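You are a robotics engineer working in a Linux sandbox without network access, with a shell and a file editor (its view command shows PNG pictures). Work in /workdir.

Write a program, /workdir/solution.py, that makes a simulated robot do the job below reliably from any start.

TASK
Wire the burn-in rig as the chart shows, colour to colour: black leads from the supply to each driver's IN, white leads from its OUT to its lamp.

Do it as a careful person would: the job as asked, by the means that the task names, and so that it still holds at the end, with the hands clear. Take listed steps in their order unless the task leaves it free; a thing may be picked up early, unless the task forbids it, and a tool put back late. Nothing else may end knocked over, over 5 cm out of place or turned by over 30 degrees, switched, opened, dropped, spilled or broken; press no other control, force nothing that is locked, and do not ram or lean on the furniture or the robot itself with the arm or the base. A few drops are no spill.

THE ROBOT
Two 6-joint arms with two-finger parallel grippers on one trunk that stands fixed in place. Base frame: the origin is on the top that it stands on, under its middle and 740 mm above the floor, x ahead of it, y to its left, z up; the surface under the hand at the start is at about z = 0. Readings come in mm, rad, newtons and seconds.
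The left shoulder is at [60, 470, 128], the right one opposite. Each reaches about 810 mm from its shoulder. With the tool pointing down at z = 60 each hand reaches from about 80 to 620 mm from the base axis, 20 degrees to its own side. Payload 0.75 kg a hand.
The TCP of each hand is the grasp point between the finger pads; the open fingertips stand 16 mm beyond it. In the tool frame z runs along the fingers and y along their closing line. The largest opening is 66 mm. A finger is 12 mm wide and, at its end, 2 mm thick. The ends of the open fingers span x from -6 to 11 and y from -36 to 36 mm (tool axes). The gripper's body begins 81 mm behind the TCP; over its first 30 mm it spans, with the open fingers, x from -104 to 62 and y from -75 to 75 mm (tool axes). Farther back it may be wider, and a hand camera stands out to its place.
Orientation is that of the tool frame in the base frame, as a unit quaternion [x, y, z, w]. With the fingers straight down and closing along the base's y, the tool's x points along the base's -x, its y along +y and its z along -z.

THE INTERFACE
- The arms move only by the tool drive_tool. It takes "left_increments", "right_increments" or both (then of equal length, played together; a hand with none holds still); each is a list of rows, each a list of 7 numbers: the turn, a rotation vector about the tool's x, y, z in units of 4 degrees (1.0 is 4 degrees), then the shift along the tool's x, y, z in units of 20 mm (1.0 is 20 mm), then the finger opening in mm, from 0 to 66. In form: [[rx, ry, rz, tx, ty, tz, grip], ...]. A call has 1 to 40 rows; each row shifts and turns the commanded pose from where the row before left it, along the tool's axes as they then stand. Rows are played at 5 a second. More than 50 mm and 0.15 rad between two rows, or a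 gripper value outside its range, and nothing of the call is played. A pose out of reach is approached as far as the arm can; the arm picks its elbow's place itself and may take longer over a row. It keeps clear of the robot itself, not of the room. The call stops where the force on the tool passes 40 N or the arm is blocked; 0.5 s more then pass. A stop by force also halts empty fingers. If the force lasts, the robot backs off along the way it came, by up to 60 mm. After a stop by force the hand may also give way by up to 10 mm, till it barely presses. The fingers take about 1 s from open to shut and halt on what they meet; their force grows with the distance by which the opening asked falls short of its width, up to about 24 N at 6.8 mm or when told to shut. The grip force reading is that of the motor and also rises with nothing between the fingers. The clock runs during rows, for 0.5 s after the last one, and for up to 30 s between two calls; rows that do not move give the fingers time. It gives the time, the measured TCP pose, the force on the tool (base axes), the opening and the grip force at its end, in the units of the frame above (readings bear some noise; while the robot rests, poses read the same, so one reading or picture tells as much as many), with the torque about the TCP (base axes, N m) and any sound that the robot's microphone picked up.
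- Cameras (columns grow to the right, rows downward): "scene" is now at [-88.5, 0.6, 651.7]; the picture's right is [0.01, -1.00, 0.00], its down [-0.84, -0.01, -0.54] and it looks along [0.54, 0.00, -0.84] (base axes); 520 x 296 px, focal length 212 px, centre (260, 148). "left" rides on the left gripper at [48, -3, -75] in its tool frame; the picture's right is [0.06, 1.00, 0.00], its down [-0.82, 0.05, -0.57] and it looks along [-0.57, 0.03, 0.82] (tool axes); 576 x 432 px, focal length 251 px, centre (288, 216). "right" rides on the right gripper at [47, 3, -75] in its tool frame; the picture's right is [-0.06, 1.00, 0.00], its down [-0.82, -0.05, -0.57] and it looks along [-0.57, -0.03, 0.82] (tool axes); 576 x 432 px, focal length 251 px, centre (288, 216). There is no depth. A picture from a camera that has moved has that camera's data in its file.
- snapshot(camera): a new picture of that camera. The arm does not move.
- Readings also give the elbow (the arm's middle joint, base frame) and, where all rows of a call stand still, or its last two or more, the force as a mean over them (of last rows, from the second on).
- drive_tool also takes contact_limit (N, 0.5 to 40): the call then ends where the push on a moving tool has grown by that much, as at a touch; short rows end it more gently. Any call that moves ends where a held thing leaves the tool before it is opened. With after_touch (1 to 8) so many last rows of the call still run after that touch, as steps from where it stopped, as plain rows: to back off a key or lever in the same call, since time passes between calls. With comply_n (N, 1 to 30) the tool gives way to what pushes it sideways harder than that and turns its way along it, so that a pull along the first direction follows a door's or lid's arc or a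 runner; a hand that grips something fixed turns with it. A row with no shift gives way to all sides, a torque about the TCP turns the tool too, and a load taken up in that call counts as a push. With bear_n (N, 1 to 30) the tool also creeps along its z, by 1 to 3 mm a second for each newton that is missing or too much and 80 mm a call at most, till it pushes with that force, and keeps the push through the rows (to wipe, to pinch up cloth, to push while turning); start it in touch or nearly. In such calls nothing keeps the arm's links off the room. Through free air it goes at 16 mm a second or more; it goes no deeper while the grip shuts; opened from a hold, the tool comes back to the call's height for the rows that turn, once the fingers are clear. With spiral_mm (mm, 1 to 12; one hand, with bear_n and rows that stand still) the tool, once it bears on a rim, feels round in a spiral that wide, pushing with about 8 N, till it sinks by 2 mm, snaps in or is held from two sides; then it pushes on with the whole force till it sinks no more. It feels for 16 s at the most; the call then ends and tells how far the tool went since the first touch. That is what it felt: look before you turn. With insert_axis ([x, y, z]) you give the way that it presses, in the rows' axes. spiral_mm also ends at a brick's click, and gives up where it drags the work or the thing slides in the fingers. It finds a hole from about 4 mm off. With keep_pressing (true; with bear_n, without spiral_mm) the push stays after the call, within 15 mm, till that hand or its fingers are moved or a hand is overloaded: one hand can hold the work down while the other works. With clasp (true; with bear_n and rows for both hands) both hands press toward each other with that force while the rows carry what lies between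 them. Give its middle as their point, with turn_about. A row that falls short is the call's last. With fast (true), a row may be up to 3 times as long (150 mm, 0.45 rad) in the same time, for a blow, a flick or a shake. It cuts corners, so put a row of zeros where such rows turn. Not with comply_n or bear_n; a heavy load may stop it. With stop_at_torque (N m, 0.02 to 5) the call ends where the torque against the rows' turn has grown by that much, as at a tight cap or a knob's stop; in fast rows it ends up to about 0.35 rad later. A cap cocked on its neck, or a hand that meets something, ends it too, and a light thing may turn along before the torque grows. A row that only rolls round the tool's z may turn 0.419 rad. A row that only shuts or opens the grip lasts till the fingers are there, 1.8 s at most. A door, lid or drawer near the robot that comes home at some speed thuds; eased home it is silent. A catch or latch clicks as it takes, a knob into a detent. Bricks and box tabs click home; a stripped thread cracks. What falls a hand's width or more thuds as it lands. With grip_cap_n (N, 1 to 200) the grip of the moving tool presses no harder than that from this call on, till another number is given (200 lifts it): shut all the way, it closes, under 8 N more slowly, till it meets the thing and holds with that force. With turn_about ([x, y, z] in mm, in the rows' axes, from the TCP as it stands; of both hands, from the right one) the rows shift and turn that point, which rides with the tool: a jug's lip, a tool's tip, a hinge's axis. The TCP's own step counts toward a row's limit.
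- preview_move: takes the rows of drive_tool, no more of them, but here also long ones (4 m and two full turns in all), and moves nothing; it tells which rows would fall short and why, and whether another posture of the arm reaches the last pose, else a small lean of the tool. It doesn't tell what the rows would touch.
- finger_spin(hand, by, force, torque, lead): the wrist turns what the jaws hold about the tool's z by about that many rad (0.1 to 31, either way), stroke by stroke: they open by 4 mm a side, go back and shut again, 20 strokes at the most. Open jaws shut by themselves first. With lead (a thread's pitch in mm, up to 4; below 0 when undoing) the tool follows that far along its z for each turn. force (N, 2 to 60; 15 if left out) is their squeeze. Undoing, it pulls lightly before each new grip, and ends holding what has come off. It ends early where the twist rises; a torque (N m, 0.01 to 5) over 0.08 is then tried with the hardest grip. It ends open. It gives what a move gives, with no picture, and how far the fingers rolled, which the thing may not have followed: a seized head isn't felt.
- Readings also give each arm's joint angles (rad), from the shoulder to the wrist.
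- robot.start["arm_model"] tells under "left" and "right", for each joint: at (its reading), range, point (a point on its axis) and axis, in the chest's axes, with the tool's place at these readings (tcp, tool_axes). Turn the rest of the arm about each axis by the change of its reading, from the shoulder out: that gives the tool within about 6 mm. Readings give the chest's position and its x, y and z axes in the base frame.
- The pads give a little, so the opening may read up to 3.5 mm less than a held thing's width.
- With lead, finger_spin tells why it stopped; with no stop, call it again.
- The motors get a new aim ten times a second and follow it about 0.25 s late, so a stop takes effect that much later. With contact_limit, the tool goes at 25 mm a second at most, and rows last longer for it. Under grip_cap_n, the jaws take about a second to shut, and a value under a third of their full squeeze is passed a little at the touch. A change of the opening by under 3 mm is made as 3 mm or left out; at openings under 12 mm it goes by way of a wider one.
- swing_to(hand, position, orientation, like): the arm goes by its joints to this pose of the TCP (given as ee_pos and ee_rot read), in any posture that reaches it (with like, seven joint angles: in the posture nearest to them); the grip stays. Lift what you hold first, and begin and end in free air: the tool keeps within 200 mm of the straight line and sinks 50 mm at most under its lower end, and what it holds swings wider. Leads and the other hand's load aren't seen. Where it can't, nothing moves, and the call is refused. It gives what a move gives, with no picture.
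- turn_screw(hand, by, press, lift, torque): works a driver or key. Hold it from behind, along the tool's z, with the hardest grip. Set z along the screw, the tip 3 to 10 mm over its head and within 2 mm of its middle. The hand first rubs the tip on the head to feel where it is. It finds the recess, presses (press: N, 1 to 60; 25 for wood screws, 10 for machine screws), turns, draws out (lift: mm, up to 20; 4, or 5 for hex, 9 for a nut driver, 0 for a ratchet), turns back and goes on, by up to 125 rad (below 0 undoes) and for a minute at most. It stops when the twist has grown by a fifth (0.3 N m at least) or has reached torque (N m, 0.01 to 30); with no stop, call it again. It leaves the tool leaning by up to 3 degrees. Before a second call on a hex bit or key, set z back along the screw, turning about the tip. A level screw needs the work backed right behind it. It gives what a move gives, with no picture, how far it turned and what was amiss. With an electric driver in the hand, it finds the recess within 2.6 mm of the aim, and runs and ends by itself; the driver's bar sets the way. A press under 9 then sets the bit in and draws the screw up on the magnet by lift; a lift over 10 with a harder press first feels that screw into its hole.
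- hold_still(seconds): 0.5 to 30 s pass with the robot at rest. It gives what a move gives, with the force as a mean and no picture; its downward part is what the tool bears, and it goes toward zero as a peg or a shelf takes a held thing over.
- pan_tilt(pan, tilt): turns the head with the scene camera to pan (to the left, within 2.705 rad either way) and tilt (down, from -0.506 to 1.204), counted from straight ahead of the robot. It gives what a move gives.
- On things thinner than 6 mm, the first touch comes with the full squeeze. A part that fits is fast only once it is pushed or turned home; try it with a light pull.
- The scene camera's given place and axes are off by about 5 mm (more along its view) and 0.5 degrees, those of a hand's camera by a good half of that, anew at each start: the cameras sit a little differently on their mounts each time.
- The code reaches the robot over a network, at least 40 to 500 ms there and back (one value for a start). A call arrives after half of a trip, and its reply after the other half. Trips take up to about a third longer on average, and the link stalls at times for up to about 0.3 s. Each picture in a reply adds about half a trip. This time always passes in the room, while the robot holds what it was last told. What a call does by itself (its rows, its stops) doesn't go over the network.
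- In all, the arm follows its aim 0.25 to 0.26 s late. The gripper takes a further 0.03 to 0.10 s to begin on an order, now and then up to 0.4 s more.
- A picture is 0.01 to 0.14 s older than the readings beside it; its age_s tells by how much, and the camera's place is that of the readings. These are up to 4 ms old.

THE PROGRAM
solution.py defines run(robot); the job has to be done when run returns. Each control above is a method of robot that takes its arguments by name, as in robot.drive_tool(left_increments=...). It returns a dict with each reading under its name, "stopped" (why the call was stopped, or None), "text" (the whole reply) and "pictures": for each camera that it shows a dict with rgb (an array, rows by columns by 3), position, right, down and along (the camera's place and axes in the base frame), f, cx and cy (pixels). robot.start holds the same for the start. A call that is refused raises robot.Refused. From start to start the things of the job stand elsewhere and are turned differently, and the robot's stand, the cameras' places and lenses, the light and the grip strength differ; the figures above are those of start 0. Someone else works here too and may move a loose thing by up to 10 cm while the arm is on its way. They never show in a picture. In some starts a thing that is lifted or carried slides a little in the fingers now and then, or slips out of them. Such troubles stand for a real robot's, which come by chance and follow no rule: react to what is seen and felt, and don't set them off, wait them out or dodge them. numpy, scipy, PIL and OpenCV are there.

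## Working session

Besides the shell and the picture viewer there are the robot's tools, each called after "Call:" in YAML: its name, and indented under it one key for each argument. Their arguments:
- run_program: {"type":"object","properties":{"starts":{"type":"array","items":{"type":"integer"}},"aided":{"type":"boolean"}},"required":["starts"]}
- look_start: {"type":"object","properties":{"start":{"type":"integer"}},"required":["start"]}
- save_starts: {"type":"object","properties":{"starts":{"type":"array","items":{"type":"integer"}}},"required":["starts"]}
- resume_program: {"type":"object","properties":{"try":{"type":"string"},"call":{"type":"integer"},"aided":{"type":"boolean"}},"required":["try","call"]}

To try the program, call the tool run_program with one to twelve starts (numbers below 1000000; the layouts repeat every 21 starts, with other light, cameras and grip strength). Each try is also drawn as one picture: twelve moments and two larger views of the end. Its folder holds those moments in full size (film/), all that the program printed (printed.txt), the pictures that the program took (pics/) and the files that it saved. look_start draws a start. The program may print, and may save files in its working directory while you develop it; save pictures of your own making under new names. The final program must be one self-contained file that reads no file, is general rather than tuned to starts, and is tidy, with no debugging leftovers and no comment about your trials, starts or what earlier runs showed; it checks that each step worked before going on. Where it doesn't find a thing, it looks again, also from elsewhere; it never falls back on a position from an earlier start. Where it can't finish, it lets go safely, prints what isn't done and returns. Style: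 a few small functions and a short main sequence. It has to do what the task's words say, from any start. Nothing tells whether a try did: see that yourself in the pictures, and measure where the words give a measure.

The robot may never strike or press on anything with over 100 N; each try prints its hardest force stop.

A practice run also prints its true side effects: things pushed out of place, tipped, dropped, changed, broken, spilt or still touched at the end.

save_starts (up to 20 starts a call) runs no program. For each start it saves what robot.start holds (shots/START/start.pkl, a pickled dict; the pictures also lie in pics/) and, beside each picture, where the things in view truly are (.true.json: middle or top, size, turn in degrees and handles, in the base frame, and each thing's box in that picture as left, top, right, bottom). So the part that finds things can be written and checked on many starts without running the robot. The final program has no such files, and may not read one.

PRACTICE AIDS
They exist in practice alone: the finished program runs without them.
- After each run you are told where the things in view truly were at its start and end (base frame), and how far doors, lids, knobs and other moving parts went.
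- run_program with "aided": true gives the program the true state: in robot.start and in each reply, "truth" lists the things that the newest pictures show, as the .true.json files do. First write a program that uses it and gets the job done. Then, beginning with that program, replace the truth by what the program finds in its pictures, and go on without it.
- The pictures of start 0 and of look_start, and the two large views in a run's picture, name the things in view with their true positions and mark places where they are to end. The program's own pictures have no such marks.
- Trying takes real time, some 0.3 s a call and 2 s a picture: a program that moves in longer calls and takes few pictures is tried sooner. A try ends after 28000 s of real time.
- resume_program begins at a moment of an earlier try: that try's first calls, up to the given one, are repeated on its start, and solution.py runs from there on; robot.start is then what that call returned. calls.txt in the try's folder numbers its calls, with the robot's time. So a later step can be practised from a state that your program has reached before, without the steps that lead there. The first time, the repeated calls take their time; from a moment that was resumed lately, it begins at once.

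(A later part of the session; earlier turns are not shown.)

View /workdir/dev/m0.png

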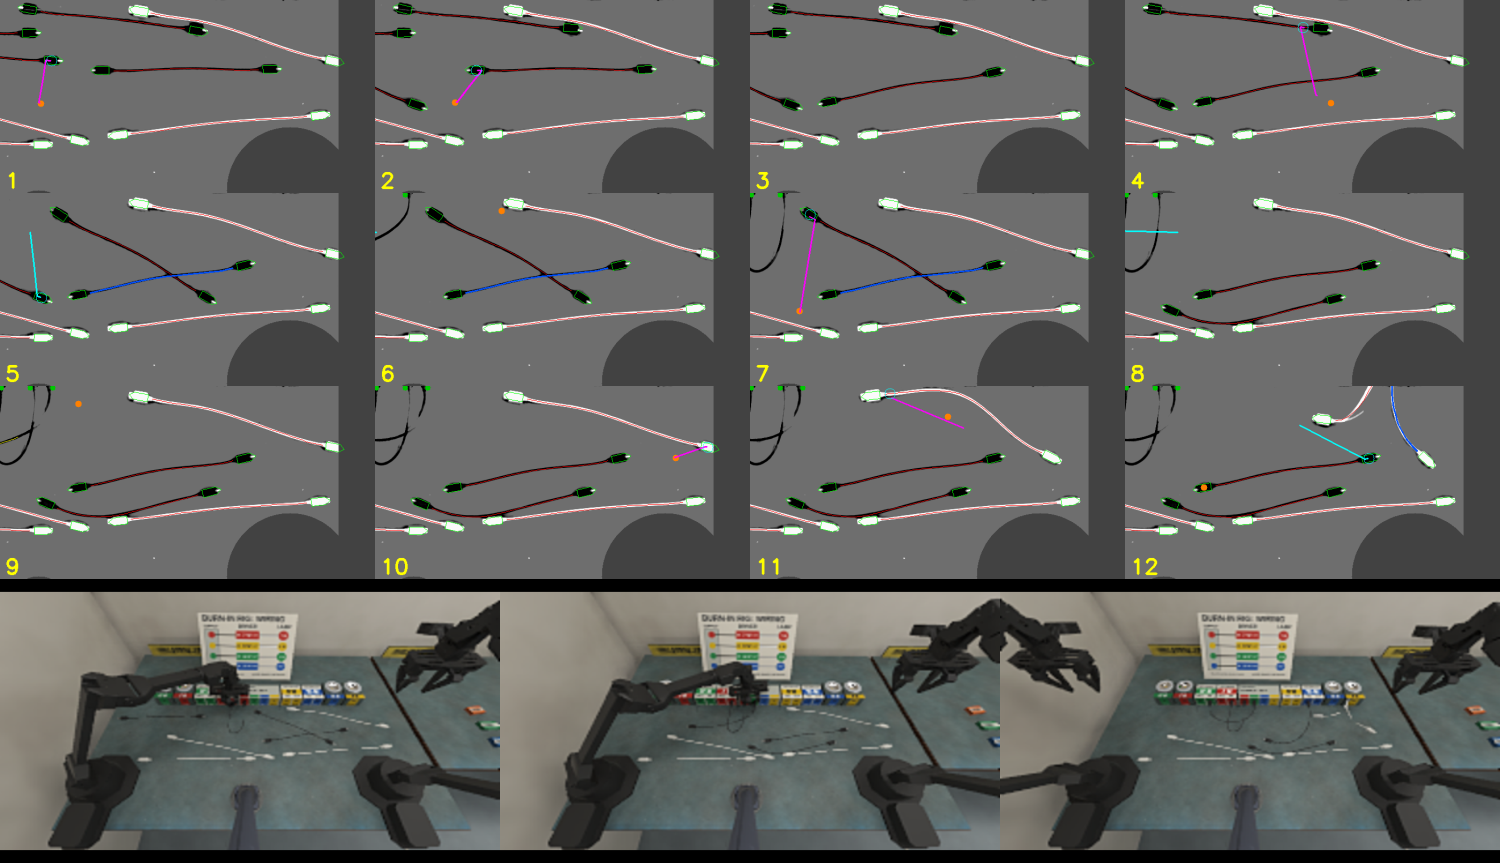

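```bash
cd /workdir && wc -l parts/*.py && cat parts/a_base.py parts/b_arm.py
```

```text
  136 parts/a_base.py
  188 parts/b_arm.py
  169 parts/c_rig.py
  217 parts/d_bench.py
   54 parts/e_fit.py
  240 parts/f_plan.py
  224 parts/g_act.py
 1228 total
"""Wires the burn-in rig: finds the sockets and the leads with the cameras, then seats one plug after another.

Lengths are in mm. Places are given in the rig's frame: x runs into the sockets, y along them, z up from the bench.
A stance is the place of a hand with its yaw, pitch and roll in degrees; at zero the fingers point straight down.
"""
from collections import namedtuple
from contextlib import suppress
from itertools import combinations, product

import cv2
import numpy as np
from scipy.optimize import least_squares
from scipy.spatial.transform import Rotation

Kind = namedtuple("Kind", "name shade cable tip")
BLACK = Kind("black", -1, 270, 22.5)
WHITE = Kind("white", 1, 330, 22.0)
OUTLINE = (12.4, 6.7, 5.6)
RELIEF = 22.0
CARRY_HEIGHT = 70

SOCKET_Y = (403, 319, 249, 207, 159, 117, 63, 21, -21, -63, -117, -159, -207, -249, -319, -403)
SOCKETS = np.array([[0, y, 36.0] for y in SOCKET_Y])
BACKS = SOCKETS[:, :2] - [35, 0]
TAKES = [BLACK if abs(y) in (21, 63, 117, 207) else WHITE for y in SOCKET_Y]
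HUES = {"red": 0, "yellow": 48, "green": 140, "blue": 220}
DOWN = np.diag([-1.0, 1.0, -1.0])


class Trouble(Exception):
    """A step did not work out."""


# Geometry

def spin(vector):
    return cv2.Rodrigues(np.asarray(vector, float))[0]


def turn_of(matrix):
    return Rotation.from_matrix(matrix).as_rotvec()


def frame(position, rotation=np.eye(3)):
    out = np.eye(4)
    out[:3, :3], out[:3, 3] = rotation, position
    return out


def carry(pose, points):
    return np.asarray(points, float) @ pose[:3, :3].T + pose[:3, 3]


def axes_of(yaw, pitch=0.0, roll=0.0):
    return Rotation.from_euler("ZYX", [yaw, -pitch, roll], degrees=True).as_matrix()


def pose_of(stance):
    return frame(stance[:3], axes_of(*stance[3:]) @ DOWN)


def stance_of(pose, about=0.0):
    yaw, pitch, roll = Rotation.from_matrix(pose[:3, :3] @ DOWN).as_euler("ZYX", degrees=True)
    return np.r_[pose[:3, 3], wrap(yaw, about), -pitch, roll]


def lifted(stance, height=CARRY_HEIGHT):
    return np.r_[stance[:2], height, stance[3:]]


def excess(value):
    return np.clip(value, 0, None)


def norm(vectors):
    return np.linalg.norm(vectors, axis=-1)


def unit(vectors):
    return vectors / norm(vectors)[..., None]


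def towards(degrees):
    return np.stack([np.cos(np.radians(degrees)), np.sin(np.radians(degrees))], -1)


def bearing(vectors):
    return np.degrees(np.arctan2(vectors[..., 1], vectors[..., 0]))


def wrap(degrees, about=0.0):
    return (degrees - about + 180) % 360 - 180 + about


def grid(*ranges):
    return np.stack(np.meshgrid(*ranges, indexing="ij"), -1).reshape(-1, len(ranges)).astype(float)


def lay(places, points):
    """Points of a thing's own plane, for each of its places (x, y, heading)."""
    places, points = np.asarray(places, float)[..., None, :], np.asarray(points, float)
    return places[..., :2] + points[:, :1] * towards(places[..., 2]) + points[:, 1:2] * towards(places[..., 2] + 90)


def sample(image, pixels):
    pixels = np.asarray(pixels, np.float32)
    count = pixels.size // 2
    padded = np.resize(pixels, (count // 1024 + 1, 1024, 2))
    values = cv2.remap(image, padded, None, cv2.INTER_LINEAR)
    return values.reshape(-1, *image.shape[2:])[:count].reshape(pixels.shape[:-1] + image.shape[2:])


class View:
    def __init__(self, picture):
        self.rgb, self.f = picture["rgb"], picture["f"]
        self.centre = np.array([picture["cx"], picture["cy"]]) - 0.5
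        self.pose = frame(picture["position"], np.column_stack([picture["right"], picture["down"], picture["along"]]))
        self.joints = self.gap = self.tool = None

    def pixels(self, points):
        local = (np.asarray(points, float) - self.pose[:3, 3]) @ self.pose[:3, :3]
        return local[..., :2] / np.maximum(local[..., 2:], 1e-3) * self.f + self.centre

    def rays(self, pixels):
        flat = (np.asarray(pixels, float) - self.centre) / self.f
        return unit(np.concatenate([flat, np.ones_like(flat[..., :1])], -1)) @ self.pose[:3, :3].T

    def weights(self):
        """How much each pixel tells of the bench: most straight below, nothing where the fingers are."""
        rows, columns = self.rgb.shape[:2]
        rays = self.rays(np.dstack(np.meshgrid(np.arange(1.5, columns, 4), np.arange(1.5, rows, 4))))
        lens, local = carry(np.linalg.inv(self.tool), self.pose[:3, 3]), rays @ self.tool[:3, :3]
        at_tips = lens + local * (16 - lens[2]) / local[..., 2:]
        free = (at_tips[..., 0] > 14) | (np.abs(at_tips[..., 1]) < self.gap / 2 - 4)
        steep = excess(-rays[..., 2] - 0.55) ** 4 * (free & (local[..., 2] > 0))
        return cv2.resize(steep.astype(np.float32), (columns, rows), interpolation=cv2.INTER_NEAREST)


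# The arms

class Arm:
    """An arm with its camera. Its readings are corrected by the fitted offsets of the joints, and its commands
    run ahead of the joints by the lag that weight, friction and push cause."""
    USED = [0, 1, 3, 4, 5, 6]
    SAG = np.radians([0, -1.1, -0.15, 0, -0.1, 0])
    FRICTION = np.radians([0.21, 1.05, 0.4, 0.26, 0.3, 0.3])
    STIFFNESS = np.array([130e3, 80e3, 300e3, 50e3, 120e3, 8e3])

    def __init__(self, robot, side):
        self.robot, self.side, self.sign = robot, side, 1 if side == "left" else -1
        model, chest = robot.start["arm_model"][side], np.array(robot.start["chest position"])
        axes, points, self.zero, self.limits = (np.array(model[key])[self.USED] for key in ("axis", "point", "at", "range"))
        self.axes, self.points = unit(axes), points + chest
        self.tool = frame(model["tcp"] + chest, Rotation.from_matrix(np.transpose(model["tool_axes"])).as_matrix())
        self.base, self.offsets, self.mount_error = np.eye(4), np.zeros(6), np.zeros(6)
        self.grip, self.heard = 66, ""
        self.take(robot.start)
        self.mount = np.linalg.inv(self.pose) @ View(robot.start["pictures"][side]).pose
        self.anchor()

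    def take(self, reply):
        self.reply, self.gap = reply, reply[self.side + "_finger_gap"]
        read = frame(reply[self.side + "_ee_pos"], Rotation.from_quat(reply[self.side + "_ee_rot"]).as_matrix())
        self.joints = self.inverse(self.base @ read, np.array(reply[self.side + "_joint angles"])[self.USED])

    def forward(self, joints):
        """The tool's pose and its Jacobian."""
        pose, screws = self.base, []
        for axis, point, angle in zip(self.axes, self.points, joints - self.zero):
            screws.append((pose[:3, :3] @ axis, carry(pose, point)))
            turn = spin(axis * angle)
            pose = pose @ frame(point - turn @ point, turn)
        pose = pose @ self.tool
        axes, points = np.array(screws).transpose(1, 0, 2)
        return pose, np.hstack([np.cross(axes, pose[:3, 3] - points), axes]).T

    def inverse(self, pose, joints):
        for _ in range(30):
            now, jacobian = self.forward(joints)
            error = np.r_[pose[:3, 3] - now[:3, 3], turn_of(pose[:3, :3] @ now[:3, :3].T)]
            step = np.linalg.lstsq(jacobian, error, rcond=None)[0]
            joints = joints + step * min(1.0, 0.4 / (np.abs(step).max() + 1e-12))
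            if np.abs(step).max() < 1e-4:
                return joints
        raise Trouble("a pose is out of reach")

    @property
    def pose(self):
        return self.forward(self.joints + self.offsets)[0]

    @property
    def stance(self):
        return stance_of(self.pose, self.sign * np.degrees(self.joints[5] - self.joints[0]))

    @property
    def foot(self):
        return carry(self.base, self.points[0])[:2]

    def swivel(self, places):
        """The first joint's angle in degrees for a hand at these places."""
        return -self.sign * bearing(places[..., :2] - self.foot)

    def station(self, ahead, aside, height, yaw=0, pitch=0):
        """A stance given from the robot's base, toward this arm's side."""
        return np.r_[carry(self.base, [ahead, self.sign * aside, height]), self.sign * yaw, pitch, 0]

    def above(self, spot):
        """A stance from which to look at a spot (x, y, yaw) closely."""
        out = spot[:2] - self.foot
        stances = [np.r_[self.foot + unit(out) * np.clip(norm(out), least, 555), 100, spot[2], 0, 0]
                   for least in (190, 215, 240)]
        return next(filter(self.gets_through, stances[:-1]), stances[-1])

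    def path(self, start, goal, step):
        """Stances on the straight way, bent round the arm's own foot."""
        change = goal - start
        stances = np.linspace(start, goal, int(max(norm(change[:3]) / step, norm(change[3:]) * 5 / max(step, 35))) + 2)
        out = stances[:, :2] - self.foot
        nearest = min(200, *norm(out[[0, -1]]))
        stances[:, :2] = self.foot + unit(out) * np.maximum(norm(out), nearest)[:, None]
        return stances[1:]

    def reaches(self, stance):
        swivel = self.swivel(stance)
        seed = np.radians([swivel, 20, 90, 0, 75, swivel + self.sign * stance[3]])
        try:
            joints = self.inverse(pose_of(stance), seed)
        except Trouble:
            return False
        spare = np.minimum(joints - self.limits[:, 0], self.limits[:, 1] - joints)
        return joints[2] > 0.5 and spare.min() > 0.12 and norm(stance[:2] - self.foot) > 150

    def locate(self, view):
        view.tool = self.forward(view.joints + self.offsets)[0]
        view.pose = view.tool @ self.mount @ frame(self.mount_error[:3], spin(self.mount_error[3:]))
        return view

    def look(self):
        view = View(self.robot.snapshot(camera=self.side)["pictures"][self.side])
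        view.joints = self.inverse(self.base @ view.pose @ np.linalg.inv(self.mount), self.joints)
        view.gap = self.gap
        return self.locate(view)

    def order(self, control, **arguments):
        try:
            self.take(getattr(self.robot, control)(**arguments))
        except self.robot.Refused as refusal:
            raise Trouble(f"the {self.side} arm refused: {refusal}") from refusal
        self.heard += str(self.reply.get("heard"))

    def anchor(self):
        """Makes the commanded pose a known one again."""
        aim, place = self.forward(self.joints)[0], self.reply[self.side + "_ee_pos"]
        self.order("swing_to", hand=self.side, position=place, orientation=self.reply[self.side + "_ee_rot"])
        self.aim, self.bias = aim, self.SAG.copy()

    def aims(self, stances, push=(0, 0, 0)):
        """The poses to command so that the hand passes through these stances, pushing with that force."""
        joints, lead, aims = self.joints + self.offsets, np.zeros(6), []
        for stance in stances:
            before, joints = joints, self.inverse(pose_of(stance), joints)
            lead = np.clip(lead + (joints - before) / np.radians(0.1), -1, 1)
            give = push @ self.forward(joints)[1][:3] / self.STIFFNESS
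            aims.append(self.forward(joints - self.offsets + self.bias + lead * self.FRICTION + give)[0])
        return aims

    def rows(self, aims, scale=1):
        rows = []
        for before, aim in zip([self.aim, *aims], aims):
            step = np.linalg.inv(before) @ aim
            turn = turn_of(step[:3, :3])
            count = int(max(norm(step[:3, 3]) / 45, norm(turn) / 0.14) / scale) + 1
            rows += [[*np.degrees(turn) / count / 4, *spin(-turn * k / count) @ step[:3, 3] / count / 20, self.grip]
                     for k in range(count)]
        return np.reshape(rows, (-1, 7)).tolist()

    def drive(self, aims, rest=1):
        rows = self.rows(aims) + [[0, 0, 0, 0, 0, 0, self.grip]] * rest
        self.aim = [self.aim, *aims][-1]
        for first in range(0, len(rows), 40):
            self.order("drive_tool", **{self.side + "_increments": rows[first:first + 40]})
            if self.reply["stopped"] or "short" in self.reply["text"]:
                self.aim, self.bias = self.forward(self.joints)[0], np.zeros(6)
                raise Trouble(f"the {self.side} arm did not get there: {self.reply['stopped'] or 'it fell short'}")

    def way(self, goals, step):
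        return np.vstack([self.path(*leg, step) for leg in zip([self.stance, *goals], goals)])

    def gets_through(self, *goals):
        """Whether the robot itself finds this way within reach and clear of its own body."""
        try:
            rows = self.rows(self.aims(self.way(goals, 160)), scale=6)
            return "short" not in self.robot.preview_move(**{self.side + "_increments": rows})["text"]
        except (Trouble, self.robot.Refused):
            return False

    def move(self, *goals, step=35, push=(0, 0, 0), rest=1):
        self.drive(self.aims(self.way(goals, step), push), rest)
        if norm(self.stance - goals[-1]) > 30:
            raise Trouble(f"the {self.side} arm is held up")

    def settle(self, goal, tolerance=1.0, step=10):
        self.move(goal, step=step)
        for _ in range(8):
            if norm((self.stance - goal)[:3]) < tolerance:
                break
            self.move(goal)
            behind = self.inverse(pose_of(goal), self.joints) - self.offsets - self.joints
            self.bias += 0.5 * np.clip(behind, -0.02, 0.02)

    def ease(self):
        self.move(self.stance)

    def fingers(self, opening, rest=5):
        self.grip = opening
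        self.drive([], rest)

    @property
    def home(self):
        return self.station(250, 420, 300)

    def park(self):
        self.grip = 66
        self.move(self.home)
```

```bash
cd /workdir && cat parts/f_plan.py
```

```text
# What to do next

Grip = namedtuple("Grip", "width opening height range leans")
BY_PLUG = Grip(14, 24, 1.0, 345, (0, 12, -12, 22, -22))
BY_CABLE = Grip(4, 14, -0.7, 170, (0, 12, -12, 22, -22, 32, -32))
Job = namedtuple("Job", "arm end grip spot route socket leaves")


def grasp_at(spot, grip, lean, above=0.0):
    """The stance that has the fingertips astride a spot (x, y, yaw), the lower one at the grip's height."""
    tips = np.r_[spot[:2], grip.height + above + (grip.width / 2 + 1) * abs(np.sin(np.radians(lean)))]
    return np.r_[tips + axes_of(spot[2], 0, lean) @ [-2, 0, 16], spot[2], 0, lean]


def unwound(plugs, fars, goals):
    """The headings of plugs, counted so that turning them to zero on the way to the goals puts no loop in the cable."""
    return wrap(plugs[..., 2], wrap(bearing(plugs[..., :2] - fars), bearing(goals - fars)))


def pointing_away(places, fars):
    return np.concatenate([places, bearing(places - fars)[..., None]], -1)


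def trailed(kind, fars, socket):
    """Where the far plugs of leads come to lie when the near ones go into the socket."""
    chord, length = fars - BACKS[socket], kind.cable + RELIEF
    return BACKS[socket] + unit(chord) * np.clip(norm(chord), 0.8 * length, 0.97 * length)[..., None]


def tries_at(spot, tried):
    return sum(norm((job.spot - spot)[:2]) < 15 for job in tried)


def intrusion(rig, lines, sockets):
    """How far each point of loose leads, from plug to plug, is in the way of these sockets' loops."""
    return rig.near_loops(lines, sockets, np.r_[25, [8] * (lines.shape[-2] - 2), 25])


def arch(start, goal, fars, length, least, most=180):
    """Stances on the way that lift a lead's slack; fars are the places of its far plug before and after."""
    span = np.sqrt(excess(length ** 2 - least ** 2))
    first, last = (np.r_[far + (stance[:2] - far) * min(1, span / norm(stance[:2] - far)), least, stance[3:]]
                   for stance, far in zip((start, goal), fars))
    middle = (first + last) / 2
    slack = norm(start[:2] - fars[0]) ** 2 - norm(middle[:2] - np.mean(fars, 0)) ** 2
    return [first, lifted(middle, max(least, min(0.85 * np.sqrt(excess(slack)), most))), last]


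class Choice:
    """The ways to go on with one loose end of a lead, and what each would cost. Half wired leads come first, then the
    black ones. A lead that lies under another would twist round it, and one under a loop would catch on it:
    so the upper lead goes first, and leads are moved off from where a loop is to be."""

    def __init__(self, rig, bench, end, ends, piles, tried):
        self.rig, self.bench, self.end, self.tried = rig, bench, end, tried
        self.room, self.length, self.loose = bench.room(end), end.kind.cable + RELIEF, end.socket is None
        self.others = [other for other in ends if other.socket is None and not same_lead(end, other)]
        self.sockets = self.open_sockets() if self.loose else [rig.partner(end.socket)]
        self.due = end.kind is rig.due
        self.waiting = [other for other in self.others if other.kind is not rig.due and self.intrudes(other)]
        spared = self.waiting + [other for other in self.others if other.kind is rig.due and not self.due]
        self.forbidden = bench.covered_by(spared, 24)
        self.buried = any(same_lead(end, lower) for _, lower in piles)
        self.covers = any(same_lead(end, upper) and (lower.kind is rig.due or self.intrudes(lower)) for upper, lower in piles)
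        self.low = self.buried or self.loose and rig.near_loops(line_of(end), rig.wired, -20).max() > 0

    def intrudes(self, end):
        return intrusion(self.rig, line_of(end), self.rig.empty(self.rig.due)).max() == 1

    def sprawl(self, lines):
        """How far a lead that is due reaches out to a side where a waiting one has to be put."""
        sides = [np.sign(other.plug[1] + other.far[1]) for other in self.waiting if self.due]
        return np.max([excess(side * lines[..., 1] - 220).mean(-1) / 40 for side in [0, *sides]], 0)

    def open_sockets(self):
        """The sockets at which the lead may be begun: the leftmost leads go to the left."""
        rig, end = self.rig, self.end
        aside = [other.plug[1] + other.far[1] - end.plug[1] - end.far[1] for other in self.others if other.kind is end.kind]
        fresh = np.array([socket for socket in rig.empty(end.kind) if rig.partner(socket) not in rig.filled], int)
        sides = np.sign(SOCKETS[fresh, 1])
        return [int(socket) for socket, side in zip(fresh, sides) if sum(np.sign(aside) == side) < sum(sides == side)]

    def worn(self, spot, to_socket):
        alike = [job for job in self.tried if to_socket == (job.socket is not None)]
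        return 4 * sum(norm([job.spot[:2], job.end.plug[:2]] - spot[:2]).min() < 15 for job in alike)

    def cramped(self, plugs):
        return excess(30 - self.bench.at(self.room, lay(plugs, [[-8, 0], [12, 0]])).min(-1)) / 7

    def awkwardness(self, plugs, fars, socket):
        """How badly plugs (x, y, heading) would lie for the arm that is to take them to the socket."""
        rig, arm = self.rig, self.rig.arms[SOCKET_Y[socket] < 0]
        reach, from_mast = norm(plugs[..., :2] - arm.foot), plugs[..., :2] - rig.mast
        wrist = arm.swivel(plugs) + arm.sign * unwound(plugs, fars, BACKS[socket])
        beyond = [(plugs[..., 0] + 60) / 20, (reach - 545) / 20, (195 - reach) / 20, (145 - norm(from_mast)) / 20,
                  (abs(from_mast[..., 1]) - 500) / 8, (40 - from_mast[..., 0]) / 15, (abs(wrist) - 150) / 20]
        return 2 * np.sqrt(excess(beyond)).sum(0) + self.cramped(plugs) + 3 * rig.near_loops(plugs, rig.wired)

    def snags(self, fars, after):
        """Up to 1 as other things lie where the far plug would be dragged along."""
        nearest = self.bench.at(self.room, np.linspace(fars, after, 16)[2:]).min(0)
        return excess(1 - nearest / 12) * np.minimum(norm(after - fars) / 30, 1)

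    def scraped(self, fars, after):
        return (5 if self.low else 2) * self.snags(fars, after) + norm(after - fars) / 200

    def sequel(self, plugs, fars, socket):
        """The cost of what follows when these plugs go into the socket: a cable that curls, a far plug that lies ill."""
        if not self.loose:
            return 0
        back, after = BACKS[socket], trailed(self.end.kind, fars, socket)
        heading = 180 + 1.3 * wrap(bearing(after - back) - 180)
        nearest = norm(np.linspace(plugs[..., :2], back + 0 * fars, 7) - fars).min(0)
        awkward = self.awkwardness(np.concatenate([after, heading[..., None]], -1), back, self.rig.partner(socket))
        return awkward * (1.8 if self.end.kind is WHITE else 1) + 20 * excess(0.72 - nearest / self.length) \
            + self.scraped(fars, after) + norm(plugs[..., :2] - back) / 500

    def hindrance(self, plugs, fars, lines):
        """How hard the lead would be to wire from there, and how much it would be in the way of loops and leads."""
        rig, orders = self.rig, [(plugs, fars), (pointing_away(fars, plugs[..., :2]), plugs[..., :2])]
        wiring = np.min([self.awkwardness(*order, socket) + self.sequel(*order, socket)
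                         for order in orders[:1 + self.loose] for socket in self.sockets], 0)
        if not self.loose:
            return wiring
        near, clear = intrusion(rig, lines, rig.wired + rig.empty(rig.due)), self.bench.at(self.room, lines)
        crossings = excess(18 - clear).sum(-1) / 40 + excess(12 - clear.min(-1)) / 5
        return wiring * (1 if self.due else 0.4) + 5 * near.max(-1) + 8 * near.mean(-1) \
            + crossings + 6 * self.bench.at(self.forbidden, lines).max(-1) + 4 * self.sprawl(lines)

    def crowded(self):
        """The cost of pinching the plug itself: it has to be in sight, and beside another the fingers have no room."""
        end, beside = self.end, lay(self.end.plug, [[-2, -13], [-2, 13]])
        wedged = any(norm(beside - place).min() < 15 for other in self.others for place in (other.plug[:2], other.far))
        hidden = self.bench.plug_likeness(end.kind, end.plug) < 0.3
        return 4 * self.bench.crowding(end.plug, BY_PLUG, 6) + 20 * wedged + 100 * hidden

    def covered(self, socket):
        """The cost of making this socket's loop while other leads lie there."""
        most = max([intrusion(self.rig, line_of(other), [socket]).max() for other in self.others], default=0)
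        return most + 16 * (most == 1)

    def options(self):
        """Pairs of a cost and of the jobs that go with it."""
        rig, end = self.rig, self.end
        turn = -40 if not self.loose else 0 if self.due else 40
        risk = self.loose * (20 * self.buried + 30 * rig.near_loops(end.plug, rig.wired, -10))
        waits = [turn + self.loose * self.covered(socket) for socket in self.sockets]
        for socket, wait in zip(self.sockets, waits):
            cost = self.sequel(end.plug, end.far, socket) + 1.5 * self.crowded() + self.worn(end.plug, True)
            yield wait + risk + cost, self.carry(socket)
        in_the_way = self.covers or self.intrudes(end) or self.sprawl(line_of(end)) > 0.1
        cost = min(waits + [0] * int(in_the_way), default=0) + risk + 3 + self.worn(end.plug, False) \
            + 0.5 * sum(job.socket is None for job in self.tried)
        for arm in rig.arms:
            if self.sockets and norm(end.course[:12, :2] - arm.foot).min() < 580:
                plugs, fars, gains = self.other_places(arm)
                for grip, extra in ((BY_PLUG, self.crowded()), (BY_CABLE, 3 if end.kind is WHITE else 1.5)):
                    near = np.flatnonzero(norm(plugs[:, :2] - end.plug[:2]) < grip.range)
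                    best = near[np.argsort(-gains[near])[:60]]
                    gain = gains[best[0]]
                    best = best[gains[best] > min(gain / 2, gain - 1)]
                    yield cost + extra + 14 / (1 + excess(gain)), self.shift(arm, grip, plugs[best], fars[best])

    def way(self, grasp, goal, after):
        """A route for the lead. Held high, it tips its far plug up, which then rides over what lies in its way."""
        end = self.end
        length = self.length + RELIEF * self.loose - norm(grasp[:2] - end.plug[:2])
        least = 0.54 * length if self.snags(end.far, after) > 0.2 and not self.low else CARRY_HEIGHT
        over = arch(grasp, goal, [end.far, after], length, max(least, CARRY_HEIGHT), 0 if self.low else 180)
        return [grasp, lifted(grasp), *over, lifted(goal), goal]

    def carry(self, socket):
        """A job that takes the plug straight to the socket, if there is a way."""
        end, y, after = self.end, SOCKET_Y[socket], trailed(self.end.kind, self.end.far, socket)
        spot = np.r_[end.plug[:2], unwound(end.plug, end.far, BACKS[socket])]
        arms = sorted(self.rig.arms, key=lambda arm: -arm.sign * y)
        for lean, arm, roll in product((0, 6, -6, 11, -11), arms, (0, 15, 25) if end.kind is BLACK else [0]):
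            grasp, front = grasp_at(spot, BY_PLUG, lean), np.array([-75, y, CARRY_HEIGHT, 0, 0, -arm.sign * roll])
            slackened = lifted(grasp) + (front - lifted(grasp)) * [0.3, 0.3, 0, 0, 0, 1]
            for route in [self.way(grasp, front, after)] * self.loose + [[grasp, lifted(grasp), slackened, front]]:
                if arm.reaches(np.r_[-5, y, 47, front[3:]]) and self.rig.allows(arm, route, BY_PLUG.opening):
                    yield Job(arm, end, BY_PLUG, spot, route, socket, after)
                    return

    def other_places(self, arm):
        """Places for the plug, where the far plug would then lie, and how much less of a hindrance the lead would be."""
        end, loose = self.end, self.loose
        moves = grid(range(-340, 341, 20), range(-340, 341, 20), (-30, 0, 30))
        moves = moves[(norm(moves[:, :2]) > 35) & (norm(moves[:, :2]) < BY_PLUG.range)]
        chord, before = end.plug[:2] + moves[:, :2] - end.far, wrap(bearing(end.plug[:2] - end.far), end.plug[2])
        plugs = np.column_stack([end.far + chord, wrap(bearing(chord), before) + moves[:, 2]])
        span, reach = norm(chord) / (self.length + RELIEF * loose), norm(plugs[:, :2] - arm.foot)
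        fars = end.far + chord * (excess(1 - 0.98 / span) * loose)[:, None]
        slack = 15 * excess(0.96 - span) if loose else 5 * excess(0.88 - span) + 200 * excess(span - 0.93)
        costs = self.hindrance(plugs, fars, np.linspace(plugs[:, :2], fars, 32, axis=1)) + self.cramped(plugs) + slack \
            + self.scraped(end.far, fars) + norm(moves[:, :2]) / 250 + abs(moves[:, 2]) / 100 \
            + abs(plugs[:, 2] - end.plug[2]) / 120 + excess(reach - 555) + excess(190 - reach) \
            + excess(self.rig.mast[0] + 15 - plugs[:, 0])
        return plugs, fars, self.hindrance(end.plug, end.far, line_of(end)) + 0.5 - costs

    def holds(self, arm, grip):
        """Spots (x, y, yaw) and leans at which the arm might pinch the lead, the best first."""
        holds = []
        for steps, spot in enumerate([self.end.plug] if grip is BY_PLUG else self.end.course[1:14]):
            crowding, swivel = self.bench.crowding(spot, grip, 6), arm.swivel(spot)
            cost = 20 * crowding + steps / 5 + self.worn(spot, False) + 2 * self.rig.near_loops(spot, self.rig.wired)
            for lean, turn in product(grip.leans, (0, 180, -180, 360, -360)):
                yaw = wrap(spot[2]) + turn
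                if (grip is BY_PLUG or crowding < 0.2) and abs(swivel + arm.sign * yaw) < 170:
                    holds.append((cost + abs(lean) / 25 + abs(swivel + arm.sign * yaw) / 300, np.r_[spot[:2], yaw], lean))
        return [hold[1:] for hold in sorted(holds, key=lambda hold: hold[0])]

    def shift(self, arm, grip, places, fars):
        """Jobs that pinch the lead and lay it down with its plug at one of the places."""
        end, offered = self.end, []
        for spot, lean in self.holds(arm, grip):
            grasp = grasp_at(spot, grip, lean)
            if len(offered) > 1 or any(norm(spot[:2] - other) < 15 for other in offered) \
                    or not self.rig.allows(arm, [grasp, lifted(grasp)], grip.opening):
                continue
            for place, far in zip(places, fars):
                turn = place[2] - end.plug[2]
                moved = np.r_[lay([*place[:2], turn], [spot[:2] - end.plug[:2]])[0], spot[2] + turn]
                route = self.way(grasp, grasp_at(moved, grip, lean if grip is BY_CABLE else lean / 2, above=2.5), far)
                if self.rig.allows(arm, route[1:], grip.opening):
                    offered.append(spot[:2])
                    yield Job(arm, end, grip, spot, route, None, place[:2])
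                    break


def jobs(rig, bench, tried):
    """Things to do, the best first. No lead is begun while another of its kind is half wired."""
    ends = [end for kind in (BLACK, WHITE) if rig.empty(kind)
            for end in bench.leads(kind, rig.begun(kind))[:len(rig.empty(kind))]]
    piles = list(find_piles(rig, bench, ends))
    options = [option for end in ends for option in Choice(rig, bench, end, ends, piles, tried).options()]
    for _, offers in sorted(options, key=lambda option: option[0]):
        yield from (job for job in offers if job.socket is None or job.end.socket is not None or not rig.begun(job.end.kind))
```

```bash
cd /workdir && cat parts/g_act.py
```

```text
# Doing it

def sweep(rig):
    views = []
    for arm in rig.arms:
        for aside in range(24, 520, 82):
            arm.move(arm.station(225, aside, 180, -90, -2.5 - aside / 45), step=44, rest=3)
            views.append(arm.look())
        arm.park()
    return Bench(views, rig)


def look_closely(rig, job):
    """The job's spot as it is now, and how much lies in the fingers' way there."""
    job.arm.move(job.arm.above(job.spot), rest=3)
    view, kind = job.arm.look(), job.end.kind
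    near = Bench([view], rig)
    if job.grip is BY_PLUG:
        pose = fit_plug(view, [view.rgb], kind, frame([*job.spot[:2], 6], axes_of(job.end.plug[2])), in_hand=False)
        spot = np.r_[pose[:2, 3], job.spot[2] + wrap(bearing(pose[:2, 0]) - job.end.plug[2])]
        if near.at(np.maximum(near.tinted, near.shows[kind]), lay(spot, grid(range(-10, 11, 2), range(-5, 6)))).mean() < 0.82:
            raise Trouble("a plug is no longer where it was")
    else:
        spot, shows = near.centred(kind, job.spot)
        if shows < 0.4:
            return spot, 1.0
    return spot, near.crowding(spot, job.grip, 5)


def take_hold(arm, grasp, grip):
    arm.grip = grip.opening
    arm.move(lifted(grasp, 90))
    arm.settle(lifted(grasp, grasp[2] + 17), tolerance=1.3, step=15)
    for opening in (8, 0) if grip is BY_CABLE else [0]:
        arm.move(grasp, step=3)
        arm.ease()
        arm.fingers(opening, rest=6)


def check_hold(arm, grip, slack=0.0):
    if not grip.width - 3.5 < arm.gap < grip.width + slack:
        raise Trouble(f"the {arm.side} hand holds {arm.gap:.1f} mm and not {grip.width}")


def let_go(arm, grip):
    arm.fingers(grip.opening)
    back = arm.stance - np.r_[15 * arm.pose[:3, 2] + [2, 0, 0], 0, 0, 0]
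    arm.move(back, lifted(back, 105), step=20)


def roll_over(rig, job, spot, way):
    """Rolls a plug off its side, with the lead held so high that the far plug follows, and lets it tip onto its face."""
    arm, far, start = job.arm, job.end.far, job.arm.stance
    heights = (260, 200, 70) if job.end.socket is None else [70]
    for height, lean, turn in product(heights, (62 * way, -62 * way), (0, 25, -25)):
        goal = grasp_at(spot + [0, 0, turn], BY_PLUG, lean, above=22)
        route = [lifted(start, 40), *arch(start, goal, [far, far], job.end.kind.cable + 2 * RELIEF, height), goal]
        if rig.allows(arm, route, BY_PLUG.opening):
            arm.move(*route, step=20)
            break
    let_go(arm, BY_PLUG)


def holes_at(rig, view, socket):
    """Where on the rig's face this view shows the socket's hole, if it does."""
    lens = view.pose[:3, 3]
    rays = [view.rays(pixel) for colour, pixel in find_holes(view.rgb) if colour == rig.colours[socket]]
    return [place for place in (lens - ray * lens[0] / ray[0] for ray in rays) if norm(place - SOCKETS[socket]) < 3]


class Insertion:
    """A plug before its socket; held is the plug's pose in the tool's frame."""

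    def __init__(self, arm, socket, roll, held):
        self.arm, self.socket, self.roll, self.held = arm, socket, roll, held
        self.kind, self.hole = TAKES[socket], SOCKETS[socket]

    @property
    def depth(self):
        return carry(self.arm.pose @ self.held, [self.kind.tip, 0, 0])[0]

    def at(self, depth, aside=0.0, up=0.0):
        """The stance that has the plug straight, with its tip so deep in the hole."""
        plug = frame(self.hole + [depth - self.kind.tip, aside, up], axes_of(0, 0, self.roll))
        return stance_of(plug @ np.linalg.inv(self.held))

    def line_up(self, rig):
        """Finds the hole, and the plug between the fingers: it is what two views before the rig have in common."""
        self.arm.move(self.at(-36), step=15, rest=2)
        farther = self.arm.look()
        self.arm.settle(self.at(-10), step=6)
        check_hold(self.arm, BY_PLUG)
        view = self.arm.look()
        self.hole = next(iter(holes_at(rig, view, self.socket)), self.hole)
        plug = fit_plug(view, [view.rgb, farther.rgb], self.kind, view.tool @ self.held, in_hand=True)
        self.held = np.linalg.inv(view.tool) @ plug
        if not -13 < self.at(0)[4] < 32:
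            raise Trouble("a plug sits askew in the fingers")

    def feel(self):
        """Touches the face and rubs in growing circles till the tip drops into the hole."""
        self.arm.move(self.at(-8), step=4)
        self.arm.settle(self.at(-3), tolerance=0.8, step=2)
        self.arm.move(self.at(1), step=2, push=(2, 0, 0))
        for radius in (1, 2, 3):
            if self.depth < 3:
                circle = [self.at(1.5, *radius * towards(angle)) for angle in range(0, 361, 30)]
                self.arm.drive(self.arm.aims(circle + [self.at(1.5)], push=(4, 0, 0)))

    def press(self):
        """Pushes harder and harder till the plug snaps home, then eases off. Tells whether it did."""
        for force in (4, 8, 10, 12, 14, 16, 18):
            self.arm.move(self.at(self.depth + 2), push=(force, 0, 0), rest=2)
            if "snap" in self.arm.heard or force >= 12 and self.depth < 2.5:
                break
        self.arm.ease()
        return "snap" in self.arm.heard


def seat(rig, insertion):
    for _ in range(2):
        insertion.line_up(rig)
        insertion.feel()
        if insertion.press():
            return rig.filled.add(insertion.socket)
        insertion.arm.move(insertion.at(-8), step=4)
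    raise Trouble(f"the plug does not go into {rig.name(insertion.socket)}")


def do(rig, job, spot, above, attempt):
    """Picks up at the spot, then seats the plug or lays the lead down. After a mishap it puts back what it holds."""
    arm, grasp = job.arm, grasp_at(spot, job.grip, job.route[0][5], above)
    slack = 0 if job.socket is not None else 1.5 if job.grip is BY_PLUG else 3
    take_hold(arm, grasp, job.grip)
    check_hold(arm, job.grip, slack)
    if job.end.kind is WHITE and job.socket is not None and on_its_side(arm.gap):
        roll_over(rig, job, spot, (1, -1, -1, 1)[attempt % 4])
        raise Trouble("a flat plug lay on its side")
    held = carry(np.linalg.inv(arm.pose), [*spot[:2], 6 + abs(grasp[5]) / 10]) * [1, 0, 1]
    try:
        arm.move(lifted(grasp), *job.route[2:], step=20)
        check_hold(arm, job.grip, slack)
        if job.socket is not None:
            seat(rig, Insertion(arm, job.socket, job.route[-1][5], frame(held, DOWN)))
    except Trouble:
        if arm.gap > 1.5:
            back, passed = np.r_[min(arm.stance[0], -45), arm.stance[1:]], norm(job.route - arm.stance).argmin()
            arm.move(back, lifted(back, max(back[2], CARRY_HEIGHT)), *job.route[:passed][:0:-1], lifted(grasp),
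                     grasp + [0, 0, 3, 0, 0, 0], step=20)
        raise
    rig.left_at[job.socket if job.end.socket is None else job.end.socket] = job.leaves
    rig.laid.append(job.leaves)
    let_go(arm, job.grip)


def advance(rig, tried):
    """Seats one more plug, or else moves a lead so that it can be done. At a spot tried before it is less choosy."""
    earlier = tried[:]
    for job in jobs(rig, sweep(rig), earlier):
        if not tries_at(job.spot, tried[len(earlier):]):
            tried.append(job)
            spot, crowding = look_closely(rig, job)
            if job.grip is BY_PLUG or crowding < 0.07 + 0.04 * tries_at(job.spot, earlier):
                above = 2.5 * (job.grip is BY_PLUG and crowding > 0.04)
                return do(rig, job, spot, above, attempt=sum(other.socket is not None for other in earlier))
            job.arm.park()
    raise Trouble("no lead can be taken hold of")


def inspect(rig):
    """Looks at each filled socket, and counts it as empty again if its hole shows."""
    for arm in rig.arms:
        for socket in [socket for socket in sorted(rig.filled) if rig.arm_at(SOCKET_Y[socket]) is arm]:
            arm.move(np.array([-65, SOCKET_Y[socket], 95, 0, 0, 0]), rest=3)
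            if holes_at(rig, arm.look(), socket):
                rig.filled.remove(socket)
        arm.park()


def stand_clear(arms):
    """Lets go and parks the arms, at a second or third try if need be."""
    for arm in arms * 3:
        if norm(arm.stance - arm.home) > 30:
            with suppress(Trouble):
                if arm.stance[2] < 85:
                    arm.fingers(BY_PLUG.opening)
                    arm.move(lifted(arm.stance, 105), step=20)
                arm.park()
            with suppress(Trouble):
                arm.anchor()


def wire(rig):
    tried, most, setbacks = [], 0, 0
    while len(rig.filled) < 16 and setbacks < 30:
        for arm in rig.arms:
            arm.heard = ""
        try:
            advance(rig, tried)
        except Trouble as trouble:
            print(f"Looking again: {trouble}")
        stand_clear(rig.arms)
        if len(rig.filled) == 16 or setbacks % 12 == 11 or any("pop" in arm.heard for arm in rig.arms):
            with suppress(Trouble):
                inspect(rig)
            stand_clear(rig.arms)
        setbacks += 1
        if len(rig.filled) > most:
            tried, most, setbacks = [], len(rig.filled), 0


def run(robot):
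    arms, rig = [Arm(robot, side) for side in ("left", "right")], None
    try:
        stand_clear(arms)
        rig = Rig(robot, arms)
        wire(rig)
    except Trouble as trouble:
        print(f"Stopping: {trouble}")
        stand_clear(arms)
    missing = [rig.name(socket) for socket in range(16) if socket not in rig.filled] if rig else ["any socket"]
    print("Not done: no plug is in " + ", ".join(missing) if missing else "All eight leads are plugged in.")
```

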